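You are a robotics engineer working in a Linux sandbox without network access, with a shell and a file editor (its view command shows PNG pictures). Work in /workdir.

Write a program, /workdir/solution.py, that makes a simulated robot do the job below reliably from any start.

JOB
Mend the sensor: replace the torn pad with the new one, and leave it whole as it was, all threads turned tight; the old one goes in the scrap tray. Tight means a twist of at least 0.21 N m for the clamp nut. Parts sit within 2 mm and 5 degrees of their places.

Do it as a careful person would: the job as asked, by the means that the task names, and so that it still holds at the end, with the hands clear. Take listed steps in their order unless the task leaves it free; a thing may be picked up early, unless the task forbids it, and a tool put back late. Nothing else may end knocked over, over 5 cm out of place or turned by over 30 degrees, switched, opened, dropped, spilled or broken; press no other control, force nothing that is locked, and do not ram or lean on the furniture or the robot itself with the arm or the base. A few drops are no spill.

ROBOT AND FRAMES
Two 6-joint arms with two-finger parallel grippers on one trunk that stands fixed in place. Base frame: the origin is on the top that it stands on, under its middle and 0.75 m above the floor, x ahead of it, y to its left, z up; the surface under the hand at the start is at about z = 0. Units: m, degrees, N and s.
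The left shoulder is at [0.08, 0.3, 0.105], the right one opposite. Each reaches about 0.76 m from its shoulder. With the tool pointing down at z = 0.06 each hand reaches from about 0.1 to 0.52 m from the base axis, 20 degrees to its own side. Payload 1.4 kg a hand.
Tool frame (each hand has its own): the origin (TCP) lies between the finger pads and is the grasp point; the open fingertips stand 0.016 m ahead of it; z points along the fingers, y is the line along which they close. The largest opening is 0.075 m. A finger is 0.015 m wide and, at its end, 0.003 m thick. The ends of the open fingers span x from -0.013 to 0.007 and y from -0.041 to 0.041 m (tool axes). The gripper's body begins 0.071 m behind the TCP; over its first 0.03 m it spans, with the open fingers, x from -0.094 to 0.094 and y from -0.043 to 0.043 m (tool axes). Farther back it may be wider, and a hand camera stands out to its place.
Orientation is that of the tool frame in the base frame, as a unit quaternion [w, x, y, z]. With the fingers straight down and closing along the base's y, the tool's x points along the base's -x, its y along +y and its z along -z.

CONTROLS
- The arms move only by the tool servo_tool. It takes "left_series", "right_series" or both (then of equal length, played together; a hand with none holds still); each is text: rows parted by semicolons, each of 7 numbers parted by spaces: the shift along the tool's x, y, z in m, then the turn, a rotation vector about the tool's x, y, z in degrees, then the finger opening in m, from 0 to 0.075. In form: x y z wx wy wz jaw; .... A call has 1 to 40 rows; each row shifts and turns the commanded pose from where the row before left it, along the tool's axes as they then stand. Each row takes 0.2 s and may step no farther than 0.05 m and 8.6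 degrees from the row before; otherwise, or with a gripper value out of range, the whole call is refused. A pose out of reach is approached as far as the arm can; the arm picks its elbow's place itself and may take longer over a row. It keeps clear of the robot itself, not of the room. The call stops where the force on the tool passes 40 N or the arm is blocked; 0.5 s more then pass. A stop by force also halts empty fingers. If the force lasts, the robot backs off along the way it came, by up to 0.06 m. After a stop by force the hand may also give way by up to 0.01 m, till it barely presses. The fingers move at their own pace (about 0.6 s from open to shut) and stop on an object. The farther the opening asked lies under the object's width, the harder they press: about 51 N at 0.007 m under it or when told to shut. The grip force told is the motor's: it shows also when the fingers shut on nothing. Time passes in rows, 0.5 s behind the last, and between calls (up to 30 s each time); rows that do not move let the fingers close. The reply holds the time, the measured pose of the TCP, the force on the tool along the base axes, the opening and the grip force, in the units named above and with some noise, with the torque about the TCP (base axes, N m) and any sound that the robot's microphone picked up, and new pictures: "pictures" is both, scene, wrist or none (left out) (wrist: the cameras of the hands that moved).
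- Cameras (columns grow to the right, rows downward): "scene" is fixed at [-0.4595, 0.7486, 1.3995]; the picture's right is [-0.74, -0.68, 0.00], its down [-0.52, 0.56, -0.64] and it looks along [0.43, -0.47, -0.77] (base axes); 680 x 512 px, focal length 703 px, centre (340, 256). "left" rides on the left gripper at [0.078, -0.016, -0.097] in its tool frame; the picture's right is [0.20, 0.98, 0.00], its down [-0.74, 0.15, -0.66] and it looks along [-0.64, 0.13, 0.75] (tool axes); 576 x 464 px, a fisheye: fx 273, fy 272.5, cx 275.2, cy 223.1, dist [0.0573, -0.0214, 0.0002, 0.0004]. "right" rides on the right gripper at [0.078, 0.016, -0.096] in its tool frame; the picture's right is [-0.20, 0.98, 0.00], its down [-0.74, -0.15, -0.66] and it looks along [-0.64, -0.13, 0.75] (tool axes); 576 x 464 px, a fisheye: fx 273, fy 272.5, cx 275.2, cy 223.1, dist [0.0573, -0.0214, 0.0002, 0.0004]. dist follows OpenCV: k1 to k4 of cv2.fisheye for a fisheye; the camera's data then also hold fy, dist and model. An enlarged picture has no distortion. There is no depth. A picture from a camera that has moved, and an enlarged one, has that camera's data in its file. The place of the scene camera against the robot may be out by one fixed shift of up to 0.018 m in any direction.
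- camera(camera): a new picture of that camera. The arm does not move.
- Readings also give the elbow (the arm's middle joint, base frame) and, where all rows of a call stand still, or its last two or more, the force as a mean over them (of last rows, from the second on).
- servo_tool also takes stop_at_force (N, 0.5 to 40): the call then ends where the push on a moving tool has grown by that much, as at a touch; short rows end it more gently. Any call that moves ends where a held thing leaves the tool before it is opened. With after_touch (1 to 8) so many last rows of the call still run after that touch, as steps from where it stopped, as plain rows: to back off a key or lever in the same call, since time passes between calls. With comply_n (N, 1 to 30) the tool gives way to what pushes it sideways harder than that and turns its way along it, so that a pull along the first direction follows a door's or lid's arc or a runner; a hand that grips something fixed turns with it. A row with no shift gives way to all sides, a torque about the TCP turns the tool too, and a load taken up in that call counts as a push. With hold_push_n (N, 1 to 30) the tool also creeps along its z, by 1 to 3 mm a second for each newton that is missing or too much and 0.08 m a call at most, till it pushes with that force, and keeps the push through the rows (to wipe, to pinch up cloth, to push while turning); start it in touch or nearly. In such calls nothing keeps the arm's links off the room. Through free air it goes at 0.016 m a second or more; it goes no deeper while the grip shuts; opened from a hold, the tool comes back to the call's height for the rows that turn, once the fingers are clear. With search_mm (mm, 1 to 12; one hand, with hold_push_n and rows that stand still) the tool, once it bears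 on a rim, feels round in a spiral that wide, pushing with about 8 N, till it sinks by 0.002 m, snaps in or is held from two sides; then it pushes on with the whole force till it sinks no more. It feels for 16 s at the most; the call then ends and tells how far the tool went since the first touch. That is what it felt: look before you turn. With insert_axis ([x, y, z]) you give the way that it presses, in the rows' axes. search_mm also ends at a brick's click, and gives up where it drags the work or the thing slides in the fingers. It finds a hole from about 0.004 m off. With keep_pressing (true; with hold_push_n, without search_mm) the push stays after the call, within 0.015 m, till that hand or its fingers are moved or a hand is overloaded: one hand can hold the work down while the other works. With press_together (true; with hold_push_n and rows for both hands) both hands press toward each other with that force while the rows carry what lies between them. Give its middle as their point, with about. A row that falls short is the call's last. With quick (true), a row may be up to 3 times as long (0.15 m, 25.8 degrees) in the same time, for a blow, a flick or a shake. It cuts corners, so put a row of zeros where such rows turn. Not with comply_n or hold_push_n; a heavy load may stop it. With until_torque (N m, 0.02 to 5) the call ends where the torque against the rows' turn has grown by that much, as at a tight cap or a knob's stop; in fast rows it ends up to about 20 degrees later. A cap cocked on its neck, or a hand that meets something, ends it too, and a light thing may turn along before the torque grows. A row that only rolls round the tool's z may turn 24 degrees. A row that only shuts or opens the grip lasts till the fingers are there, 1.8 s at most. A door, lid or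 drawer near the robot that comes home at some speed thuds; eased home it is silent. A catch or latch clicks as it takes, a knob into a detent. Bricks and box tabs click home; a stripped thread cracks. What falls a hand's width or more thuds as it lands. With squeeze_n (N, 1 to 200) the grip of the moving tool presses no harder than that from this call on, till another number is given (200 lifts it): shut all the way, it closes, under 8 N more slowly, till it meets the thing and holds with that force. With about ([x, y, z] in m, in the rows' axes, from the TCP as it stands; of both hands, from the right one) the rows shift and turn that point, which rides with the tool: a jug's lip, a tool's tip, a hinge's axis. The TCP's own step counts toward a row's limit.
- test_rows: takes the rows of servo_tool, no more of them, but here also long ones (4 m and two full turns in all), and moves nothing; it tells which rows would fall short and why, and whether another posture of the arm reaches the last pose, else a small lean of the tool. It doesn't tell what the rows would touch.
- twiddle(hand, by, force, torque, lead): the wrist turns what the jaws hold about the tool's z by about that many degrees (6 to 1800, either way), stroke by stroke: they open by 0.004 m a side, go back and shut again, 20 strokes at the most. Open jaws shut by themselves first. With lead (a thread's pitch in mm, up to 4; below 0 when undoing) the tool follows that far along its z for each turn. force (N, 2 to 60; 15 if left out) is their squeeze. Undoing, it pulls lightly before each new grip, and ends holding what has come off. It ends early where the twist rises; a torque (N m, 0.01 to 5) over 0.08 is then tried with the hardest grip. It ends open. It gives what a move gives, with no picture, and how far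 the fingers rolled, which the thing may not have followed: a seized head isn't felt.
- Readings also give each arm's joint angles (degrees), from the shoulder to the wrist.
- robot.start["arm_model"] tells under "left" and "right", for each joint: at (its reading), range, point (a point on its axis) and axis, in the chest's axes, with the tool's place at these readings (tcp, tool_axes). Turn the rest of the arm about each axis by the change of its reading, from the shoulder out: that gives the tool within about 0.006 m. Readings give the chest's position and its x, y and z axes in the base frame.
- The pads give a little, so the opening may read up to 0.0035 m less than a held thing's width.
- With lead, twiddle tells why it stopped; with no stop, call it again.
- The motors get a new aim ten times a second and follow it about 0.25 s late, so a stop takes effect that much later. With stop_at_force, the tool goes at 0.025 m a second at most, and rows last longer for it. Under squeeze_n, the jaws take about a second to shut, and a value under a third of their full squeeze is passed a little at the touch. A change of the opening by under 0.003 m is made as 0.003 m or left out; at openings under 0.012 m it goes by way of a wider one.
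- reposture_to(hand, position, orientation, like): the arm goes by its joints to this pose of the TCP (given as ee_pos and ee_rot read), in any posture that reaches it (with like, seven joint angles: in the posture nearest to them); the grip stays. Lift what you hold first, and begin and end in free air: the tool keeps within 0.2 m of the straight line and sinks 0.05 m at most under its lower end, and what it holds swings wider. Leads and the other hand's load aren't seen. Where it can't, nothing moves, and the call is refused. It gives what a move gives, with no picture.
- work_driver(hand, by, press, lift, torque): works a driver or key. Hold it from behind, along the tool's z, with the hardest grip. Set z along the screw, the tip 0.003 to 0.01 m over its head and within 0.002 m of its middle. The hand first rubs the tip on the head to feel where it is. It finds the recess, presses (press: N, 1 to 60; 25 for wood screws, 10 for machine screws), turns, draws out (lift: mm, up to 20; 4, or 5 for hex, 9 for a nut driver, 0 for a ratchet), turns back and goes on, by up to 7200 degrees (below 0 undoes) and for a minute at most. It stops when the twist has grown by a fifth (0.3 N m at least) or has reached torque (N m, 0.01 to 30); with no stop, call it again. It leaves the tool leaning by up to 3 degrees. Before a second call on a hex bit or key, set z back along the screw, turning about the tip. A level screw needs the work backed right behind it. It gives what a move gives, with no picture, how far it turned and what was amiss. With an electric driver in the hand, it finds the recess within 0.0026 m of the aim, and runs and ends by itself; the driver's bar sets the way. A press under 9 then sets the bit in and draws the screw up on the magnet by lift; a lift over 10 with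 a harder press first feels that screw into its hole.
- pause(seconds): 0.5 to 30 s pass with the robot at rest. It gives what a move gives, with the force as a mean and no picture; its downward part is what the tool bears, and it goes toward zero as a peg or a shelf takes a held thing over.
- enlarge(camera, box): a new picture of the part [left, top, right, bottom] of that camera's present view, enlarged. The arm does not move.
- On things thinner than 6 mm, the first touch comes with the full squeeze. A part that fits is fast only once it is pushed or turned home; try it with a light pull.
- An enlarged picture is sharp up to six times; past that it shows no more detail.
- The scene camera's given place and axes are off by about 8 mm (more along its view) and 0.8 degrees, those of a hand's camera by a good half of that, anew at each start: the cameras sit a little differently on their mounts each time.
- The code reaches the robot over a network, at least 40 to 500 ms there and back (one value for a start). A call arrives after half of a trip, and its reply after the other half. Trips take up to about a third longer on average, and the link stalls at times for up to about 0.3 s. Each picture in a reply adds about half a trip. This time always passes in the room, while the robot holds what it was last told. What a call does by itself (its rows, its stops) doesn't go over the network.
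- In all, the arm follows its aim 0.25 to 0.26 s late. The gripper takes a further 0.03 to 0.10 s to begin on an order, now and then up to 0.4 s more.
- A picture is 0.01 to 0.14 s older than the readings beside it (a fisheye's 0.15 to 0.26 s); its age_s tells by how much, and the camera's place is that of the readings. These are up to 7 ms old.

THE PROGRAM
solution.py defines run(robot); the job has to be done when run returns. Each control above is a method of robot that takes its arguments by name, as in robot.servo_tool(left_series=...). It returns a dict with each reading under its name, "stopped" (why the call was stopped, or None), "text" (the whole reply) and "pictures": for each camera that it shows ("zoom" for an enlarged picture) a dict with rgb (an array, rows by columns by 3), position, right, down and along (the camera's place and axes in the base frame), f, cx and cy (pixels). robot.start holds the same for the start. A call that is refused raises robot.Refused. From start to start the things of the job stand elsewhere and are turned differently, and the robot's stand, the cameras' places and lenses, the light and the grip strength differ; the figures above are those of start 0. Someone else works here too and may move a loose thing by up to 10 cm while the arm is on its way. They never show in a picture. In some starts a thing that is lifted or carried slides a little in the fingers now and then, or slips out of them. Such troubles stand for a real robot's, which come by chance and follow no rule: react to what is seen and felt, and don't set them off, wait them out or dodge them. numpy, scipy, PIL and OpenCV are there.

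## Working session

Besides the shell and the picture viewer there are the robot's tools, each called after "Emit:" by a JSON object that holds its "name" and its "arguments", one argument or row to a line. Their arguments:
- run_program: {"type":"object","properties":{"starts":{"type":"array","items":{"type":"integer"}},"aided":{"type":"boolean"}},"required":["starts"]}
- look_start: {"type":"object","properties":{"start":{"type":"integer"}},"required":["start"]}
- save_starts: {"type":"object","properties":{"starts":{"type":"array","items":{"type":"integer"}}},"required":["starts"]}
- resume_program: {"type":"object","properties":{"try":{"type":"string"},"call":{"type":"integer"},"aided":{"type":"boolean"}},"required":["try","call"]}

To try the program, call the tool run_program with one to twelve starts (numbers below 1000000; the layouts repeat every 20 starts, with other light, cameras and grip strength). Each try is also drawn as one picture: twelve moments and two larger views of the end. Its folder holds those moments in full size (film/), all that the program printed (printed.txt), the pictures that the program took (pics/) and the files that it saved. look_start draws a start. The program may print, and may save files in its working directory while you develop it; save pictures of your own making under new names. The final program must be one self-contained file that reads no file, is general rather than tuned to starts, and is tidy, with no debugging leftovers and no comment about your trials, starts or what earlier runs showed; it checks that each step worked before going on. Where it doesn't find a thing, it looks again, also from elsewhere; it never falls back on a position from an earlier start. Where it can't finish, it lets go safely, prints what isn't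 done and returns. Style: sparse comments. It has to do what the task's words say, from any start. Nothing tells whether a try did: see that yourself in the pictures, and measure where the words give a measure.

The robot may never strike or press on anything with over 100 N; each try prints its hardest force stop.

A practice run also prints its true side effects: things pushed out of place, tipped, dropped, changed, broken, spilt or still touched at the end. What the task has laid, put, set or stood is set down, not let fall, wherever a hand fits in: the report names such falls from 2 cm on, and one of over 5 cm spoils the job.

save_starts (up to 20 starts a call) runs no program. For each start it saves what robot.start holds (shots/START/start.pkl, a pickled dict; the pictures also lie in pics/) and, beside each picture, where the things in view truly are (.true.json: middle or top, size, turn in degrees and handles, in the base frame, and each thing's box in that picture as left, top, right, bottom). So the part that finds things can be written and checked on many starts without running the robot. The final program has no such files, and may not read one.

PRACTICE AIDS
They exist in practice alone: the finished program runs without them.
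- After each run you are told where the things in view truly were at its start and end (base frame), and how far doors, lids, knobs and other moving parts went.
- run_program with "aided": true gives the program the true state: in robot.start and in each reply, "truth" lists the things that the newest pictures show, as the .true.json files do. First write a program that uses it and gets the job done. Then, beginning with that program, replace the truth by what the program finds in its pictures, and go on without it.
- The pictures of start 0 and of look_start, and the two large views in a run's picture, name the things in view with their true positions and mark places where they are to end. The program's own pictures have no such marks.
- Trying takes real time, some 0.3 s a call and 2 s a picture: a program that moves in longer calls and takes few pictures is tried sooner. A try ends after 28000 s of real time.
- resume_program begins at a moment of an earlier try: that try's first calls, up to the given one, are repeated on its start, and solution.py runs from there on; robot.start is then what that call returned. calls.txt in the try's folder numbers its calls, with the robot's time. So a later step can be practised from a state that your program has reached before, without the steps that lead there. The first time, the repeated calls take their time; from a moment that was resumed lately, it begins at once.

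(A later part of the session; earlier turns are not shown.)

View /workdir/dev/z.png

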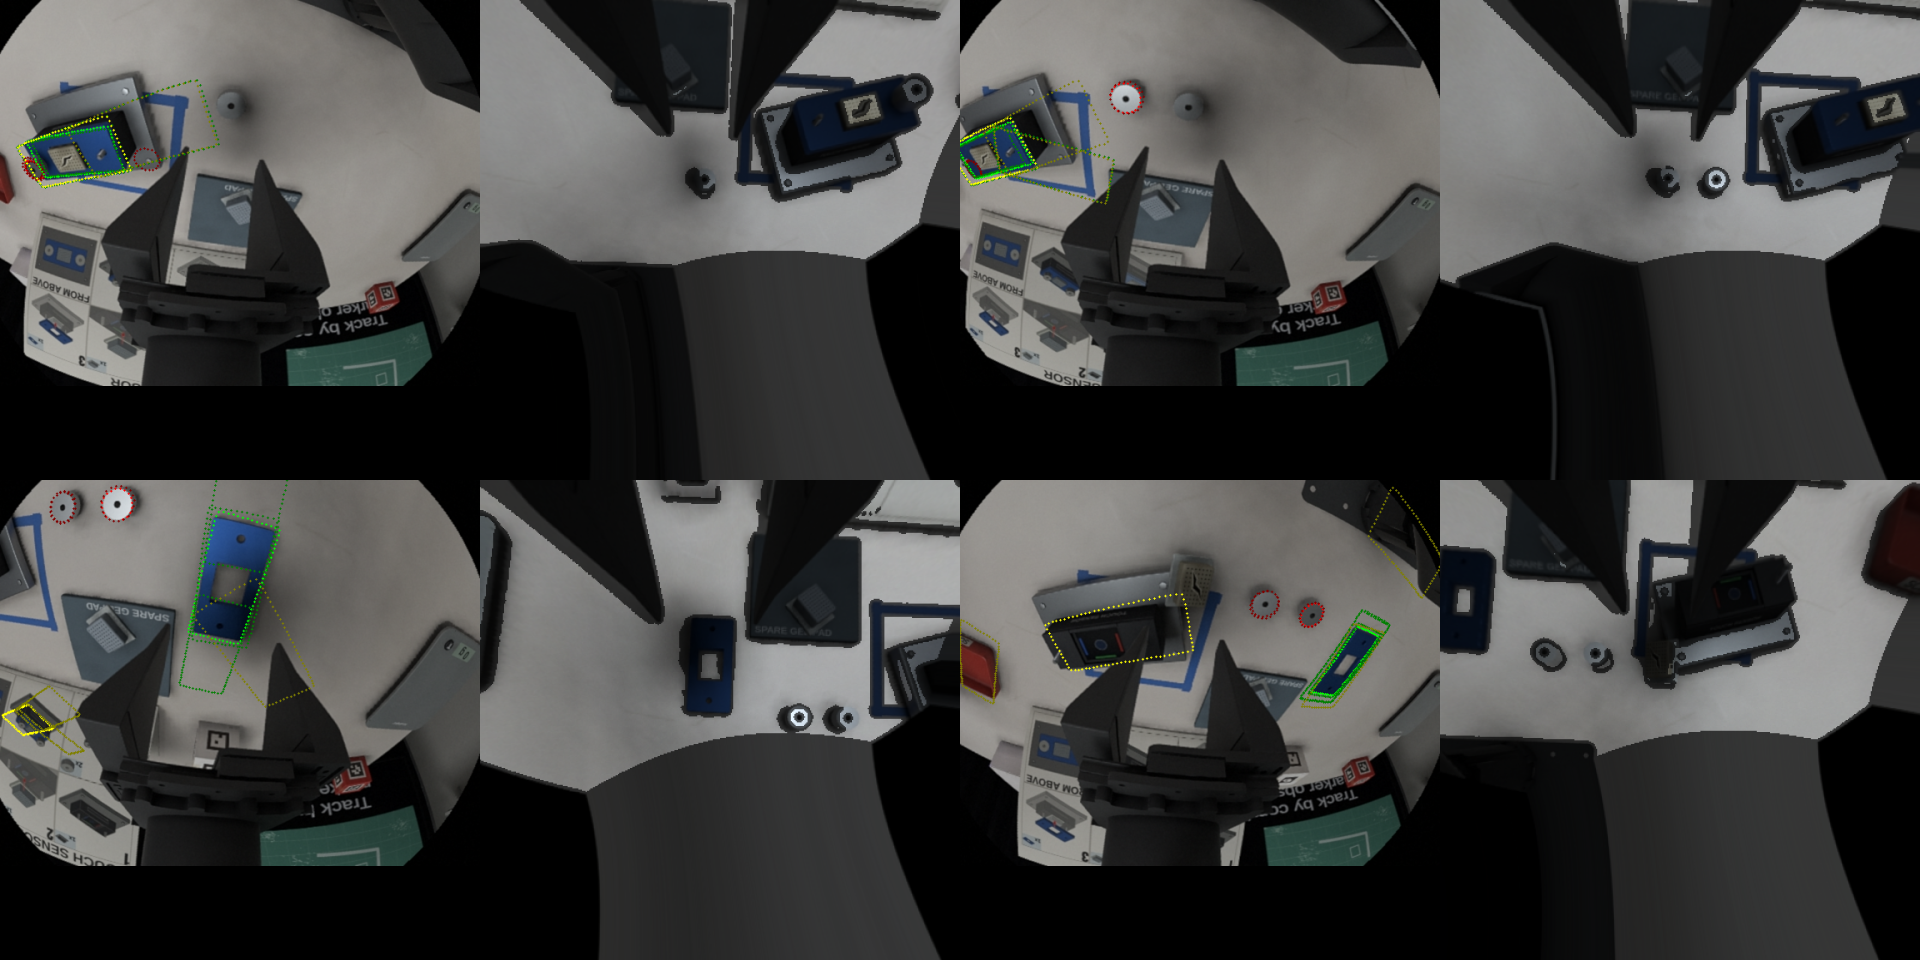

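```bash
cd /workdir; wc -l src/*.py dev/*.py; cat src/10_geometry.py src/20_vision.py
```

```text
   93 src/10_geometry.py
  226 src/20_vision.py
   60 src/30_models.py
  130 src/35_search.py
  240 src/40_hand.py
  166 src/50_things.py
   24 dev/base.py
   66 dev/bund2.py
   35 dev/bundle.py
   24 dev/dbg.py
   13 dev/e1.py
   16 dev/e2.py
   15 dev/e3.py
   13 dev/e4.py
   28 dev/e5.py
   29 dev/e6.py
   21 dev/e7.py
   44 dev/e8.py
   25 dev/ex.py
   28 dev/fing.py
   14 dev/geo1.py
   31 dev/geo2.py
   21 dev/geo3.py
   40 dev/harness.py
   35 dev/kin1.py
   10 dev/kin2.py
   15 dev/lag.py
   18 dev/lay.py
   12 dev/mont.py
   17 dev/t_fing.py
   16 dev/t_pad.py
   24 dev/t_pad2.py
   14 dev/t_search.py
  116 dev/vis.py
 1679 total
"""Replace the torn gel pad of the touch sensor.

The hand cameras are matched against edge models of the parts; the same matches calibrate
the arms. Lengths are in metres, except the dimensions of prisms and outlines (mm).
"""
from collections import Counter

import cv2
import numpy as np
from scipy.ndimage import gaussian_filter1d
from scipy.optimize import least_squares
from scipy.spatial import cKDTree
from scipy.spatial.transform import Rotation

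MM = 1e-3
DEG = np.pi / 180


class Failed(Exception):
    """A step cannot be carried out."""


class Retry(Exception):
    """A step went wrong in a way that looking again can mend."""


# ---------------------------------------------------------------- poses

def pose(p=(0, 0, 0), R=None, yaw=0.0):
    T = np.eye(4)
    c, s = np.cos(yaw * DEG), np.sin(yaw * DEG)
    T[:3, :3] = [[c, -s, 0], [s, c, 0], [0, 0, 1]] if R is None else R
    T[:3, 3] = p
    return T


def inv(T):
    return pose(-T[:3, :3].T @ T[:3, 3], T[:3, :3].T)


def apply(T, P):
    return np.asarray(P) @ T[:3, :3].T + T[:3, 3]


def twist(x):
    return pose(x[:3], cv2.Rodrigues(np.array(x[3:], float))[0])


def untwist(T):
    return np.r_[T[:3, 3], Rotation.from_matrix(T[:3, :3]).as_rotvec()]


def difference(A, B):
    """Shift and turn from B to A, in the outer frame's axes."""
    return np.r_[A[:3, 3] - B[:3, 3], untwist(A @ inv(B))[3:]]


def displaced(T, x):
    return pose(T[:3, 3] + x[:3], twist(x)[:3, :3] @ T[:3, :3])


def lifted(T, dz):
    return pose((0, 0, dz)) @ T


def yaw_of(T):
    return np.arctan2(T[1, 0], T[0, 0]) / DEG


def tilt_of(T):
    return np.arccos(min(abs(T[2, 2]), 1.0)) / DEG


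def wrap(angle, period=360.0):
    return (angle + period / 2) % period - period / 2


def unit(v):
    return v / (np.linalg.norm(v, axis=-1, keepdims=True) + 1e-12)


DOWN = pose(R=np.diag([-1.0, 1.0, -1.0]))


def downward(p, yaw):
    """Tool pose with the fingers down and the camera on the side opposite to yaw."""
    return pose(p, yaw=yaw) @ DOWN


def heading(T):
    return yaw_of(T @ DOWN)


# ---------------------------------------------------------------- pictures and edge matching

ANY, BLUE, NOT_BLUE, DARK, LIGHT = range(5)


class Picture:
    def __init__(self, data):
        self.rgb = np.asarray(data['rgb'], np.float32)
        self.size = np.array(self.rgb.shape[1::-1])
        self.f = np.array([data['f'], data.get('fy', data['f'])])
        self.c = np.array([data['cx'], data['cy']]) - 0.5
        self.poly = [*data['dist'][::-1], 1] if data.get('model') == 'fisheye' else None
        axes = np.array([data['right'], data['down'], data['along']]).T
        self.given = pose(data['position'], Rotation.from_matrix(axes).as_matrix())
        self.pose = self.given
        self.blocked = np.zeros(self.rgb.shape[:2], np.uint8)

    def project(self, P):
        if self.poly is None:
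            return P[..., :2] / np.maximum(P[..., 2:], 1e-4) * self.f + self.c
        r = np.linalg.norm(P[..., :2], axis=-1, keepdims=True) + 1e-12
        a = np.arctan2(r, P[..., 2:])
        return P[..., :2] / r * a * np.polyval(self.poly, a * a) * self.f + self.c

    def sample(self, uv):
        grid = uv.astype(np.float32).reshape(uv.shape[0], -1, 2)
        out = cv2.remap(self.rgb, grid, None, cv2.INTER_LINEAR, borderMode=cv2.BORDER_REPLICATE)
        return out.reshape(*uv.shape[:-1], 3)

    def sees(self, P):
        uv = self.project(P)
        inside = ((uv > 3) & (uv < self.size - 4)).all(-1)
        inside &= P[..., 2] > 0.42 * np.linalg.norm(P, axis=-1)
        ij = np.clip(uv, 0, self.size - 1).astype(int)
        return inside & (self.blocked[ij[..., 1], ij[..., 0]] == 0)

    def block(self, P, margin=3):
        """Mask the convex hull of points given in the camera's frame."""
        uv = np.clip(self.project(P[P[:, 2] > 0.005]), -5000, 5000)
        hull = cv2.convexHull(uv.round().astype(np.int32))
        cv2.fillConvexPoly(self.blocked, hull, 1)
        cv2.polylines(self.blocked, [hull], True, 1, 2 * margin)


class Prism:
    """Upright prism whose outline is a rounded rectangle."""

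    def __init__(self, length, width, radius, bottom, top, at=(0, 0)):
        self.half = np.array([length, width]) * MM / 2
        self.radius, self.bottom, self.top = radius * MM, bottom * MM, top * MM
        self.at = np.array(at) * MM

    def outline(self, step):
        points, normals, core = [], [], self.half - self.radius
        for k, corner in enumerate([(1, 1), (-1, 1), (-1, -1), (1, -1)]):
            n = max(int(self.radius * np.pi / 2 / step), 0 if core.max() > 1e-6 else 4)
            a = (k + (np.arange(n) + 0.5) / max(n, 1)) * np.pi / 2
            arc = np.c_[np.cos(a), np.sin(a)]
            out = np.round([np.cos((k + 1) * np.pi / 2), np.sin((k + 1) * np.pi / 2)])
            along = np.array([-out[1], out[0]]) * core
            n = int(2 * np.linalg.norm(along) / step)
            side = np.outer((np.arange(n) + 0.5) / max(n, 1) * 2 - 1, along)
            points += [core * corner + self.radius * arc, out * self.half + side]
            normals += [arc, np.tile(out, (n, 1))]
        return np.vstack(points) + self.at, np.vstack(normals)

    def distance(self, xy):
        q = abs(xy - self.at) - self.half + self.radius
        return np.linalg.norm(np.maximum(q, 0), axis=-1) + np.minimum(q.max(-1), 0) - self.radius

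    def hides(self, P, eye, grow):
        d = eye - P
        t = (np.array([self.bottom, self.top]) - P[:, 2:]) / np.where(abs(d[:, 2:]) < 1e-9, 1e-9, d[:, 2:])
        t = np.clip(np.sort(t, 1), 0, 1)
        steps = t[:, :1] + (t[:, 1:] - t[:, :1]) * np.linspace(0, 1, 12)
        gap = self.distance(P[:, None, :2] + steps[..., None] * d[:, None, :2]).min(1)
        return (t[:, 1] > t[:, 0] + 1e-4) & (gap < grow)

    def corners(self):
        xy = self.outline(4 * MM)[0]
        return np.vstack([np.c_[xy, np.full(len(xy), z)] for z in (self.bottom, self.top)])


def disc(diameter, bottom, top, at=(0, 0)):
    return Prism(diameter, diameter, diameter / 2, bottom, top, at)


class Rim:
    """Edge of a prism: its 'top', the 'far' or 'near' half of that, or the near 'foot'.

    kind tells how the inside of the outline differs from the outside.
    """

    def __init__(self, prism, part, kind, weight=1.0, step=2.0):
        self.prism, self.part, self.kind, self.weight = prism, part, kind, weight
        self.xy, self.out = prism.outline(step * MM)

    def samples(self, eye):
        near = ((eye[:2] - self.xy) * self.out).sum(1) > 0
        keep = {'top': near | True, 'far': ~near}.get(self.part, near)
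        z = np.full(keep.sum(), self.prism.bottom if self.part == 'foot' else self.prism.top)
        out = np.c_[self.out[keep], 0 * z]
        return np.c_[self.xy[keep], z], np.cross([0, 0, 1], out), out


class Flank:
    """The two upright outlines of a cylinder."""

    def __init__(self, prism, kind, weight=1.0, step=1.5):
        self.prism, self.kind, self.weight = prism, kind, weight
        self.z = np.arange(prism.bottom + MM, prism.top - 0.5 * MM, step * MM)

    def samples(self, eye):
        toward = eye[:2] - self.prism.at
        c = min(self.prism.radius / (np.linalg.norm(toward) + 1e-9), 1.0)
        z = self.z if c < 0.7 else self.z[:0]
        a = np.arctan2(toward[1], toward[0]) + np.repeat([-1, 1], len(z)) * np.arccos(c)
        out = np.c_[np.cos(a), np.sin(a), 0 * a]
        P = np.c_[self.prism.at + self.prism.radius * out[:, :2], np.tile(z, 2)]
        return P, np.tile([0.0, 0.0, 1.0], (len(P), 1)), out


class Line:
    """Polyline with a fixed outward direction."""
    prism = None

    def __init__(self, corners, out, kind, weight=1.0, step=1.0):
        corners = np.array(corners, float)
        s = np.r_[0, np.cumsum(np.linalg.norm(np.diff(corners, axis=0), axis=1))]
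        t = np.arange(0, s[-1], step)
        P = np.array([np.interp(t, s, c) for c in corners.T]).T * MM
        self.data = (P[1:] + P[:-1]) / 2, unit(np.diff(P, axis=0)), np.tile(out, (len(P) - 1, 1))
        self.kind, self.weight = kind, weight

    def samples(self, eye):
        return self.data


class Model:
    def __init__(self, edges, solids=()):
        self.edges, self.solids = list(edges), list(solids)

    def __add__(self, other):
        return Model(self.edges + other.edges, self.solids + other.solids)

    def visible(self, picture, T):
        """Rows of point, tangent, outward direction, kind, weight and edge number."""
        eye, rows = inv(T)[:3, 3], []
        for i, edge in enumerate(self.edges):
            P, tangent, out = edge.samples(eye)
            keep = np.ones(len(P), bool)
            for solid in self.solids:
                if solid is not edge.prism and len(P) and solid.top > P[:, 2].min() + 0.2 * MM:
                    keep &= ~solid.hides(P, eye, 0.4 * MM)
            rows.append(np.c_[P, tangent, out, np.tile([edge.kind, edge.weight, i], (len(P), 1))][keep])
        rows = np.vstack(rows)
        return rows[picture.sees(apply(T, rows[:, :3]))]


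def edge_candidates(picture, rows, T, reach):
    """Offsets and strengths of the three best edges across each projected sample."""
    P = rows[:, :3]
    uv = picture.project(apply(T, P))
    t = unit(picture.project(apply(T, P + 1e-4 * rows[:, 3:6])) - uv)
    n = np.c_[t[:, 1], -t[:, 0]]
    outward = picture.project(apply(T, P + 1e-4 * rows[:, 6:9])) - uv
    n *= np.where((outward * n).sum(1, keepdims=True) < 0, -1, 1)
    s = np.arange(-reach - 4, reach + 4.01, 0.5)
    grid = s[:, None, None] * n[:, None, None] + np.arange(-2, 3)[:, None] * t[:, None, None]
    profile = picture.sample(uv[:, None, None] + grid).mean(2)
    slope = 2 * gaussian_filter1d(profile, 1.6, axis=1, order=1, mode='nearest')
    light, blue = slope @ [0.3, 0.55, 0.15], (slope[..., 2] - slope[..., 0]) / 2
    size = np.hypot(light, blue)
    kind = rows[:, 9:10]
    r = np.select([kind == BLUE, kind == NOT_BLUE, kind == DARK, kind == LIGHT],
                  [np.minimum(size, -3 * blue), np.minimum(size, 3 * blue), light, -light], size)
    r = r / np.sqrt(gaussian_filter1d(profile.mean(-1), 3, axis=1) / 100 + 0.1)
    before, mid, after = r[:, 6:-8], r[:, 7:-7], r[:, 8:-6]
    peak = np.where((mid > before) & (mid >= after) & (mid > 1.5), mid, 0)
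    best = np.arange(len(r))[:, None], np.argsort(-peak, 1)[:, :3]
    bend = np.minimum(before[best] - 2 * mid[best] + after[best], -1e-6)
    return uv, n, s[7:-7][best[1]] + 0.25 * (before - after)[best] / bend * (peak[best] > 0), peak[best]


class Match:
    """A model fitted to a picture. T is its pose in the camera's frame."""

    def __init__(self, picture, model, T, spread, reaches=(12, 6, 3, 2)):
        self.picture, self.model = picture, model
        self.T, self.quality, self.count = T, 0.0, 0
        self.rows, self.good = np.zeros((0, 12)), np.zeros(0, bool)
        prior = np.diag(np.array(spread, float) ** -2)
        for reach in reaches:
            rows = model.visible(picture, self.T)
            if len(rows) < 12:
                self.quality = 0.0
                return
            uv, n, offset, strength = edge_candidates(picture, rows, self.T, reach)
            merit = strength / (strength.max(1, keepdims=True) + 1e-6) * np.minimum(strength / 6, 1)
            P, each = rows[:, :3], np.arange(len(rows))
            for scale in np.maximum(reach * np.array([1, 0.7, 0.5, 0.35, 0.25]), 0.6):
                at = picture.project(apply(self.T, P))
                shift = np.array([((picture.project(apply(self.T, P + d)) - at) * n).sum(1)
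                                  for d in np.eye(3) * 1e-5]).T / 1e-5
                J = np.c_[shift, np.cross(P, shift)]
                miss = offset - ((at - uv) * n).sum(1, keepdims=True)
                likely = merit / (1 + (miss / scale) ** 2) ** 2
                pick = each, likely.argmax(1)
                w = likely[pick] * rows[:, 10] / (2 * scale) ** 2
                H = J.T @ (J * w[:, None]) + prior
                pull = J.T @ (w * miss[pick]) - prior @ untwist(inv(T) @ self.T)
                self.T = self.T @ twist(np.linalg.solve(H, pull))
            self.rows, self.information = rows, H
            self.good = (abs(miss[pick]) < max(1.2, reach / 3)) & (strength[pick] > 0)
            self.quality = np.average(self.good, weights=rows[:, 10])
            self.count = int(self.good.sum())

    @property
    def pose(self):
        return self.picture.pose @ self.T


def spread(across, up, tilt, turn):
    return [across * MM, across * MM, up * MM, tilt * DEG, tilt * DEG, turn * DEG]
```

```bash
cd /workdir; cat src/30_models.py src/35_search.py
```

```text
# ---------------------------------------------------------------- shapes (mm)

STUD_X, THREAD_TURNS, THREAD_PITCH = 46.0, 6.0, 1.0
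POCKET_FLOOR, BODY_TOP, FRAME_TOP, THREAD_TOP, STUD_TOP = 43.0, 47.5, 55.5, 61.5, 64.5
FRAME_HEIGHT, NUT_HEIGHT, PAD_HEIGHT, TRAY_FLOOR = 8.0, 15.0, 18.0, 4.0
DOTS, DOT_PITCH, DOT_RADIUS = np.array([9, 7]), np.array([4.0, 3.71]), 0.6
TIP = 16.0

PLATE = Prism(159.7, 109.7, 2, 0, 14)
BODY = Prism(119.9, 47.9, 1.5, 16.6, 46.7)


def frame_model(z=0.0, weight=1.0, holes=True):
    slab = Prism(119.9, 53.9, 3, z, z + FRAME_HEIGHT - 0.5)
    edges = [Rim(slab, 'far', BLUE, weight), Rim(slab, 'foot', BLUE, weight)]
    edges.append(Rim(Prism(41.6, 31.4, 0, z, z + FRAME_HEIGHT), 'near', NOT_BLUE, weight))
    if holes:
        edges += [Rim(disc(7.4, z, z + FRAME_HEIGHT, (x, 0)), 'top', ANY, step=1) for x in (-STUD_X, STUD_X)]
    return Model(edges, [slab])


def nut_model(z=0.0, x=0.0):
    knob, hole = (disc(d, z, z + NUT_HEIGHT, (x, 0)) for d in (27.55, 6.3))
    return Model([Rim(knob, 'top', ANY, step=1.5), Rim(hole, 'top', ANY, step=1), Rim(knob, 'foot', ANY, 0.4, 1.5)], [knob])


def stud_model(z, x):
    shank = disc(6, z, STUD_TOP - 1.5, (x, 0))
    return Model([Flank(shank, ANY, step=1), Rim(disc(4, z, STUD_TOP, (x, 0)), 'top', ANY, step=0.7)], [shank])


def base_model(bare):
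    edges = [Rim(PLATE, 'far', DARK, step=3), Rim(Prism(157, 107.3, 2, 0, 15.2), 'near', LIGHT, 0.5, 3)]
    edges += [Rim(disc(6.3, 15, 16.4, (x, y)), 'top', ANY, step=1) for x in (-68, 68) for y in (-42, 42)]
    edges.append(Rim(BODY, 'foot', DARK, 0.5))
    if bare:
        edges.append(Rim(BODY, 'far', DARK))
    return Model(edges, [BODY])


# A finger's outline as the hand camera sees it: x, distance from its gripping face, z.
FINGER_FRONT = [(7, 2.6, 14.8), (7, 3.3, 13), (7, 3.9, 10.2), (7, 4.5, 7.2), (7, 5.3, 2.2), (7, 6.35, -3),
                (7, 7.25, -8), (7, 8.2, -12.8), (7, 9.95, -17.2), (7, 13.1, -25.2), (7, 16.2, -32.5)]
FINGER_BACK = [(5.9, 0.2, 15.6), (4.3, 0.2, 16), (-3.1, 0.2, 16), (-6.3, 0.2, 14), (-8.6, 0.2, 11.1),
               (-13.5, 0.15, 5.4), (-18.3, 0.3, 0), (-23.1, 0.6, -5.4), (-27.8, 0.95, -10.9)]
FINGER_HULL = FINGER_FRONT + FINGER_BACK + [(7, 0, 16), (7, 24, -50), (7, 24, -72), (7, 0, -72), (-40, 0, -25),
                                            (-55, 0, -43), (-75, 0, -66), (-75, 24, -72)]
GRIPPER_HULL = [(x, y, z) for x in (-94, 8) for y in (-60, 60) for z in (-60, -140)]
WRIST_HULL = [(x, y, z) for x, z in ((-94, -71), (-135, -120), (100, -75)) for y in (-43, 0, 43)]


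def on_finger(points, side, width):
    return np.array(points, float) * [1, side, 1] + [0, side * width / MM / 2, 0]


def finger_model(width):
    return Model(Line(on_finger(outline, side, width), (0, side * out, 0), DARK)
                 for side in (-1, 1) for outline, out in ((FINGER_FRONT, 1), (FINGER_BACK, -1)))


# ---------------------------------------------------------------- finding the parts

CELL = 1.5 * MM


class Plan:
    """A picture laid out on a level plane, as if seen from straight above."""

    def __init__(self, picture, height):
        self.height = height
        self.xy = picture.pose[:2, 3] + np.moveaxis(np.mgrid[-200:200, -200:200], 0, -1) * CELL
        P = apply(inv(picture.pose), np.dstack([self.xy, np.full(self.xy.shape[:2], height)]))
        self.rgb, self.seen = picture.sample(picture.project(P)), picture.sees(P)
        self.rgb *= 128 / np.median(self.rgb[self.seen], 0) if self.seen.any() else 1

    def tint(self, channel, against):
        return (self.rgb[..., channel] - self.rgb[..., against]) / (self.rgb.sum(-1) + 30)

    def blue(self):
        return (self.tint(2, 0) - 0.1) / 0.15

    def red(self):
        return (self.tint(0, 1) - 0.1) / 0.15

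    def dark(self):
        return (65 - self.rgb.mean(-1)) / 25

    def edges(self):
        shade = cv2.GaussianBlur(np.log(self.rgb.mean(-1) + 20), (0, 0), 0.6)
        return np.hypot(*np.gradient(shade)) / 0.06

    @staticmethod
    def stamp(yaw, size):
        """Coordinates, in a turned thing's own frame, of the cells around it."""
        n = int(size / CELL)
        return np.moveaxis(np.mgrid[-n:n + 1, -n:n + 1], 0, -1) * CELL @ pose(yaw=yaw)[:2, :2]

    def peaks(self, feature, template, yaws):
        """Scores and poses of the best places for a template that tells where the feature is and is not."""
        feature = (np.clip(feature, 0, 1) * self.seen).astype(np.float32)
        scores = []
        for yaw in yaws:
            on, off = template(self.stamp(yaw, 0.105))
            scores.append(cv2.filter2D(feature, -1, on / on.sum() - off / off.sum(), borderType=cv2.BORDER_CONSTANT))
        best, turn = np.max(scores, 0), np.argmax(scores, 0)
        return [(best[i, j], pose((*self.xy[i, j], self.height), yaw=yaws[turn[i, j]]))
                for i, j in np.argwhere((best == cv2.dilate(best, np.ones((21, 21)))) & (best > 0.3))]

    def bare(self):
        """Cells that show nothing but the table."""
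        coloured = np.maximum(abs(self.tint(2, 0)), abs(self.tint(0, 1))) > 0.05
        busy = (coloured | (self.edges() > 1) | (self.rgb.mean(-1) < 65)).astype(np.float32)
        return self.seen & (cv2.blur(busy, (3, 3)) < 0.3)


def on_plane(picture, uv, height):
    """Where pixels of an enlarged picture lie on a level plane."""
    rays = np.c_[(uv - picture.c) / picture.f, np.ones(len(uv))] @ picture.pose[:3, :3].T
    eye = picture.pose[:3, 3]
    return eye[:2] + rays[:, :2] * (height - eye[2]) / np.minimum(rays[:, 2:], -0.2)


def dark_dots(picture, radius):
    """Centres of the spots that are darker than all of a ring around them."""
    shade = cv2.GaussianBlur(np.log(picture.rgb.mean(-1) + 15), (0, 0), max(radius * 0.5, 0.7))
    ring = np.zeros((41, 41), np.uint8)
    cv2.circle(ring, (20, 20), int(np.clip(2.2 * radius + 0.5, 3, 20)), 1)
    pit = cv2.filter2D(shade, -1, ring / ring.sum()) - shade
    found = (pit == cv2.dilate(pit, np.ones((2 * int(1.5 * radius) + 3,) * 2))) & (picture.blocked == 0)
    found &= cv2.erode(shade, ring) - shade > np.maximum(0.45 * pit, 0.05)
    v, u = np.array(np.nonzero(found[1:-1, 1:-1])) + 1
    du, dv = ((a - b) / (2 * (a + b - 2 * pit[v, u]) - 1e-9)
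              for a, b in ((pit[v, u - 1], pit[v, u + 1]), (pit[v - 1, u], pit[v + 1, u])))
    return np.c_[u + du, v + dv]


def lattices(xy):
    """Groups of points on a square grid, each as {(column, row): index}."""
    tree, taken = cKDTree(xy), set()
    for seed in range(len(xy)):
        steps = xy[tree.query(xy[seed], 5)[1][1:]] - xy[seed]
        across = steps[np.argmax(np.linalg.det([[steps[0], s] for s in unit(steps)]))]
        basis = np.array([steps[0], across])
        if seed in taken or not 0.5 < np.linalg.det(basis) / np.prod(DOT_PITCH * MM) < 1.8:
            continue
        if abs(np.prod(unit(basis), 0).sum()) > 0.45:
            continue
        grid, queue = {(0, 0): seed}, [((0, 0), basis)]
        for at, basis in queue:
            for axis, way in ((0, 1), (0, -1), (1, 1), (1, -1)):
                cell = (at[0] + way * (axis == 0), at[1] + way * (axis == 1))
                miss, i = tree.query(xy[grid[at]] + way * basis[axis])
                if cell not in grid and miss < 0.8 * MM and i not in grid.values():
                    grid[cell], local = i, basis.copy()
                    local[axis] = (basis[axis] + way * (xy[i] - xy[grid[at]])) / 2
                    queue.append((cell, local))
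        if len(grid) >= 24:
            taken.update(grid.values())
            counts = [Counter(cell[axis] for cell in grid) for axis in (0, 1)]
            yield {cell: i for cell, i in grid.items() if min(counts[0][cell[0]], counts[1][cell[1]]) > 2}


def pads_in(picture, height, near=None):
    """Poses, in the camera's frame, of the pads whose dots show, each with the number of dots.

    A grid that is partly hidden counts only if near, an expected pose, tells which part it is.
    """
    depth = (height - picture.pose[2, 3]) / min(picture.pose[2, 2], -0.5)
    uv = dark_dots(picture, DOT_RADIUS * MM * picture.f[0] / depth)
    found = []
    for grid in lattices(on_plane(picture, uv, height)) if len(uv) >= 24 else ():
        cells, seen = np.array(list(grid)), (uv[list(grid.values())] - picture.c) / picture.f
        options = []
        for ij in (cells, cells[:, ::-1] * [1, -1]):
            ij = ij - ij.min(0)
            spare = DOTS - 1 - ij.max(0)
            if spare.min() < 0 or (spare.any() and near is None):
                continue
            P = np.c_[(ij - (DOTS - 1) / 2) * DOT_PITCH, np.full(len(ij), PAD_HEIGHT)] * MM
            _, turns, shifts, errors = cv2.solvePnPGeneric(P - [0, 0, PAD_HEIGHT * MM], seen, np.eye(3), None, flags=cv2.SOLVEPNP_IPPE)
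            T = max((twist(np.r_[t.ravel(), r.ravel()]) for r, t in zip(turns, shifts)), key=lambda T: (picture.pose @ T)[2, 2])
            T = T @ pose((0, 0, -PAD_HEIGHT * MM))
            fit = least_squares(lambda x: (picture.project(apply(T @ twist(x), P)) - seen * picture.f - picture.c).ravel(),
                                np.zeros(6), loss='cauchy', f_scale=0.7, x_scale=[MM] * 3 + [DEG] * 3)
            options += [T @ twist(fit.x) @ pose((*-DOT_PITCH * MM * hidden, 0)) for hidden in np.ndindex(*spare + 1)]
        if options:
            found.append((min(options, key=lambda T: 0 if near is None else np.linalg.norm((T - near)[:3, 3])), len(grid)))
    return found
```

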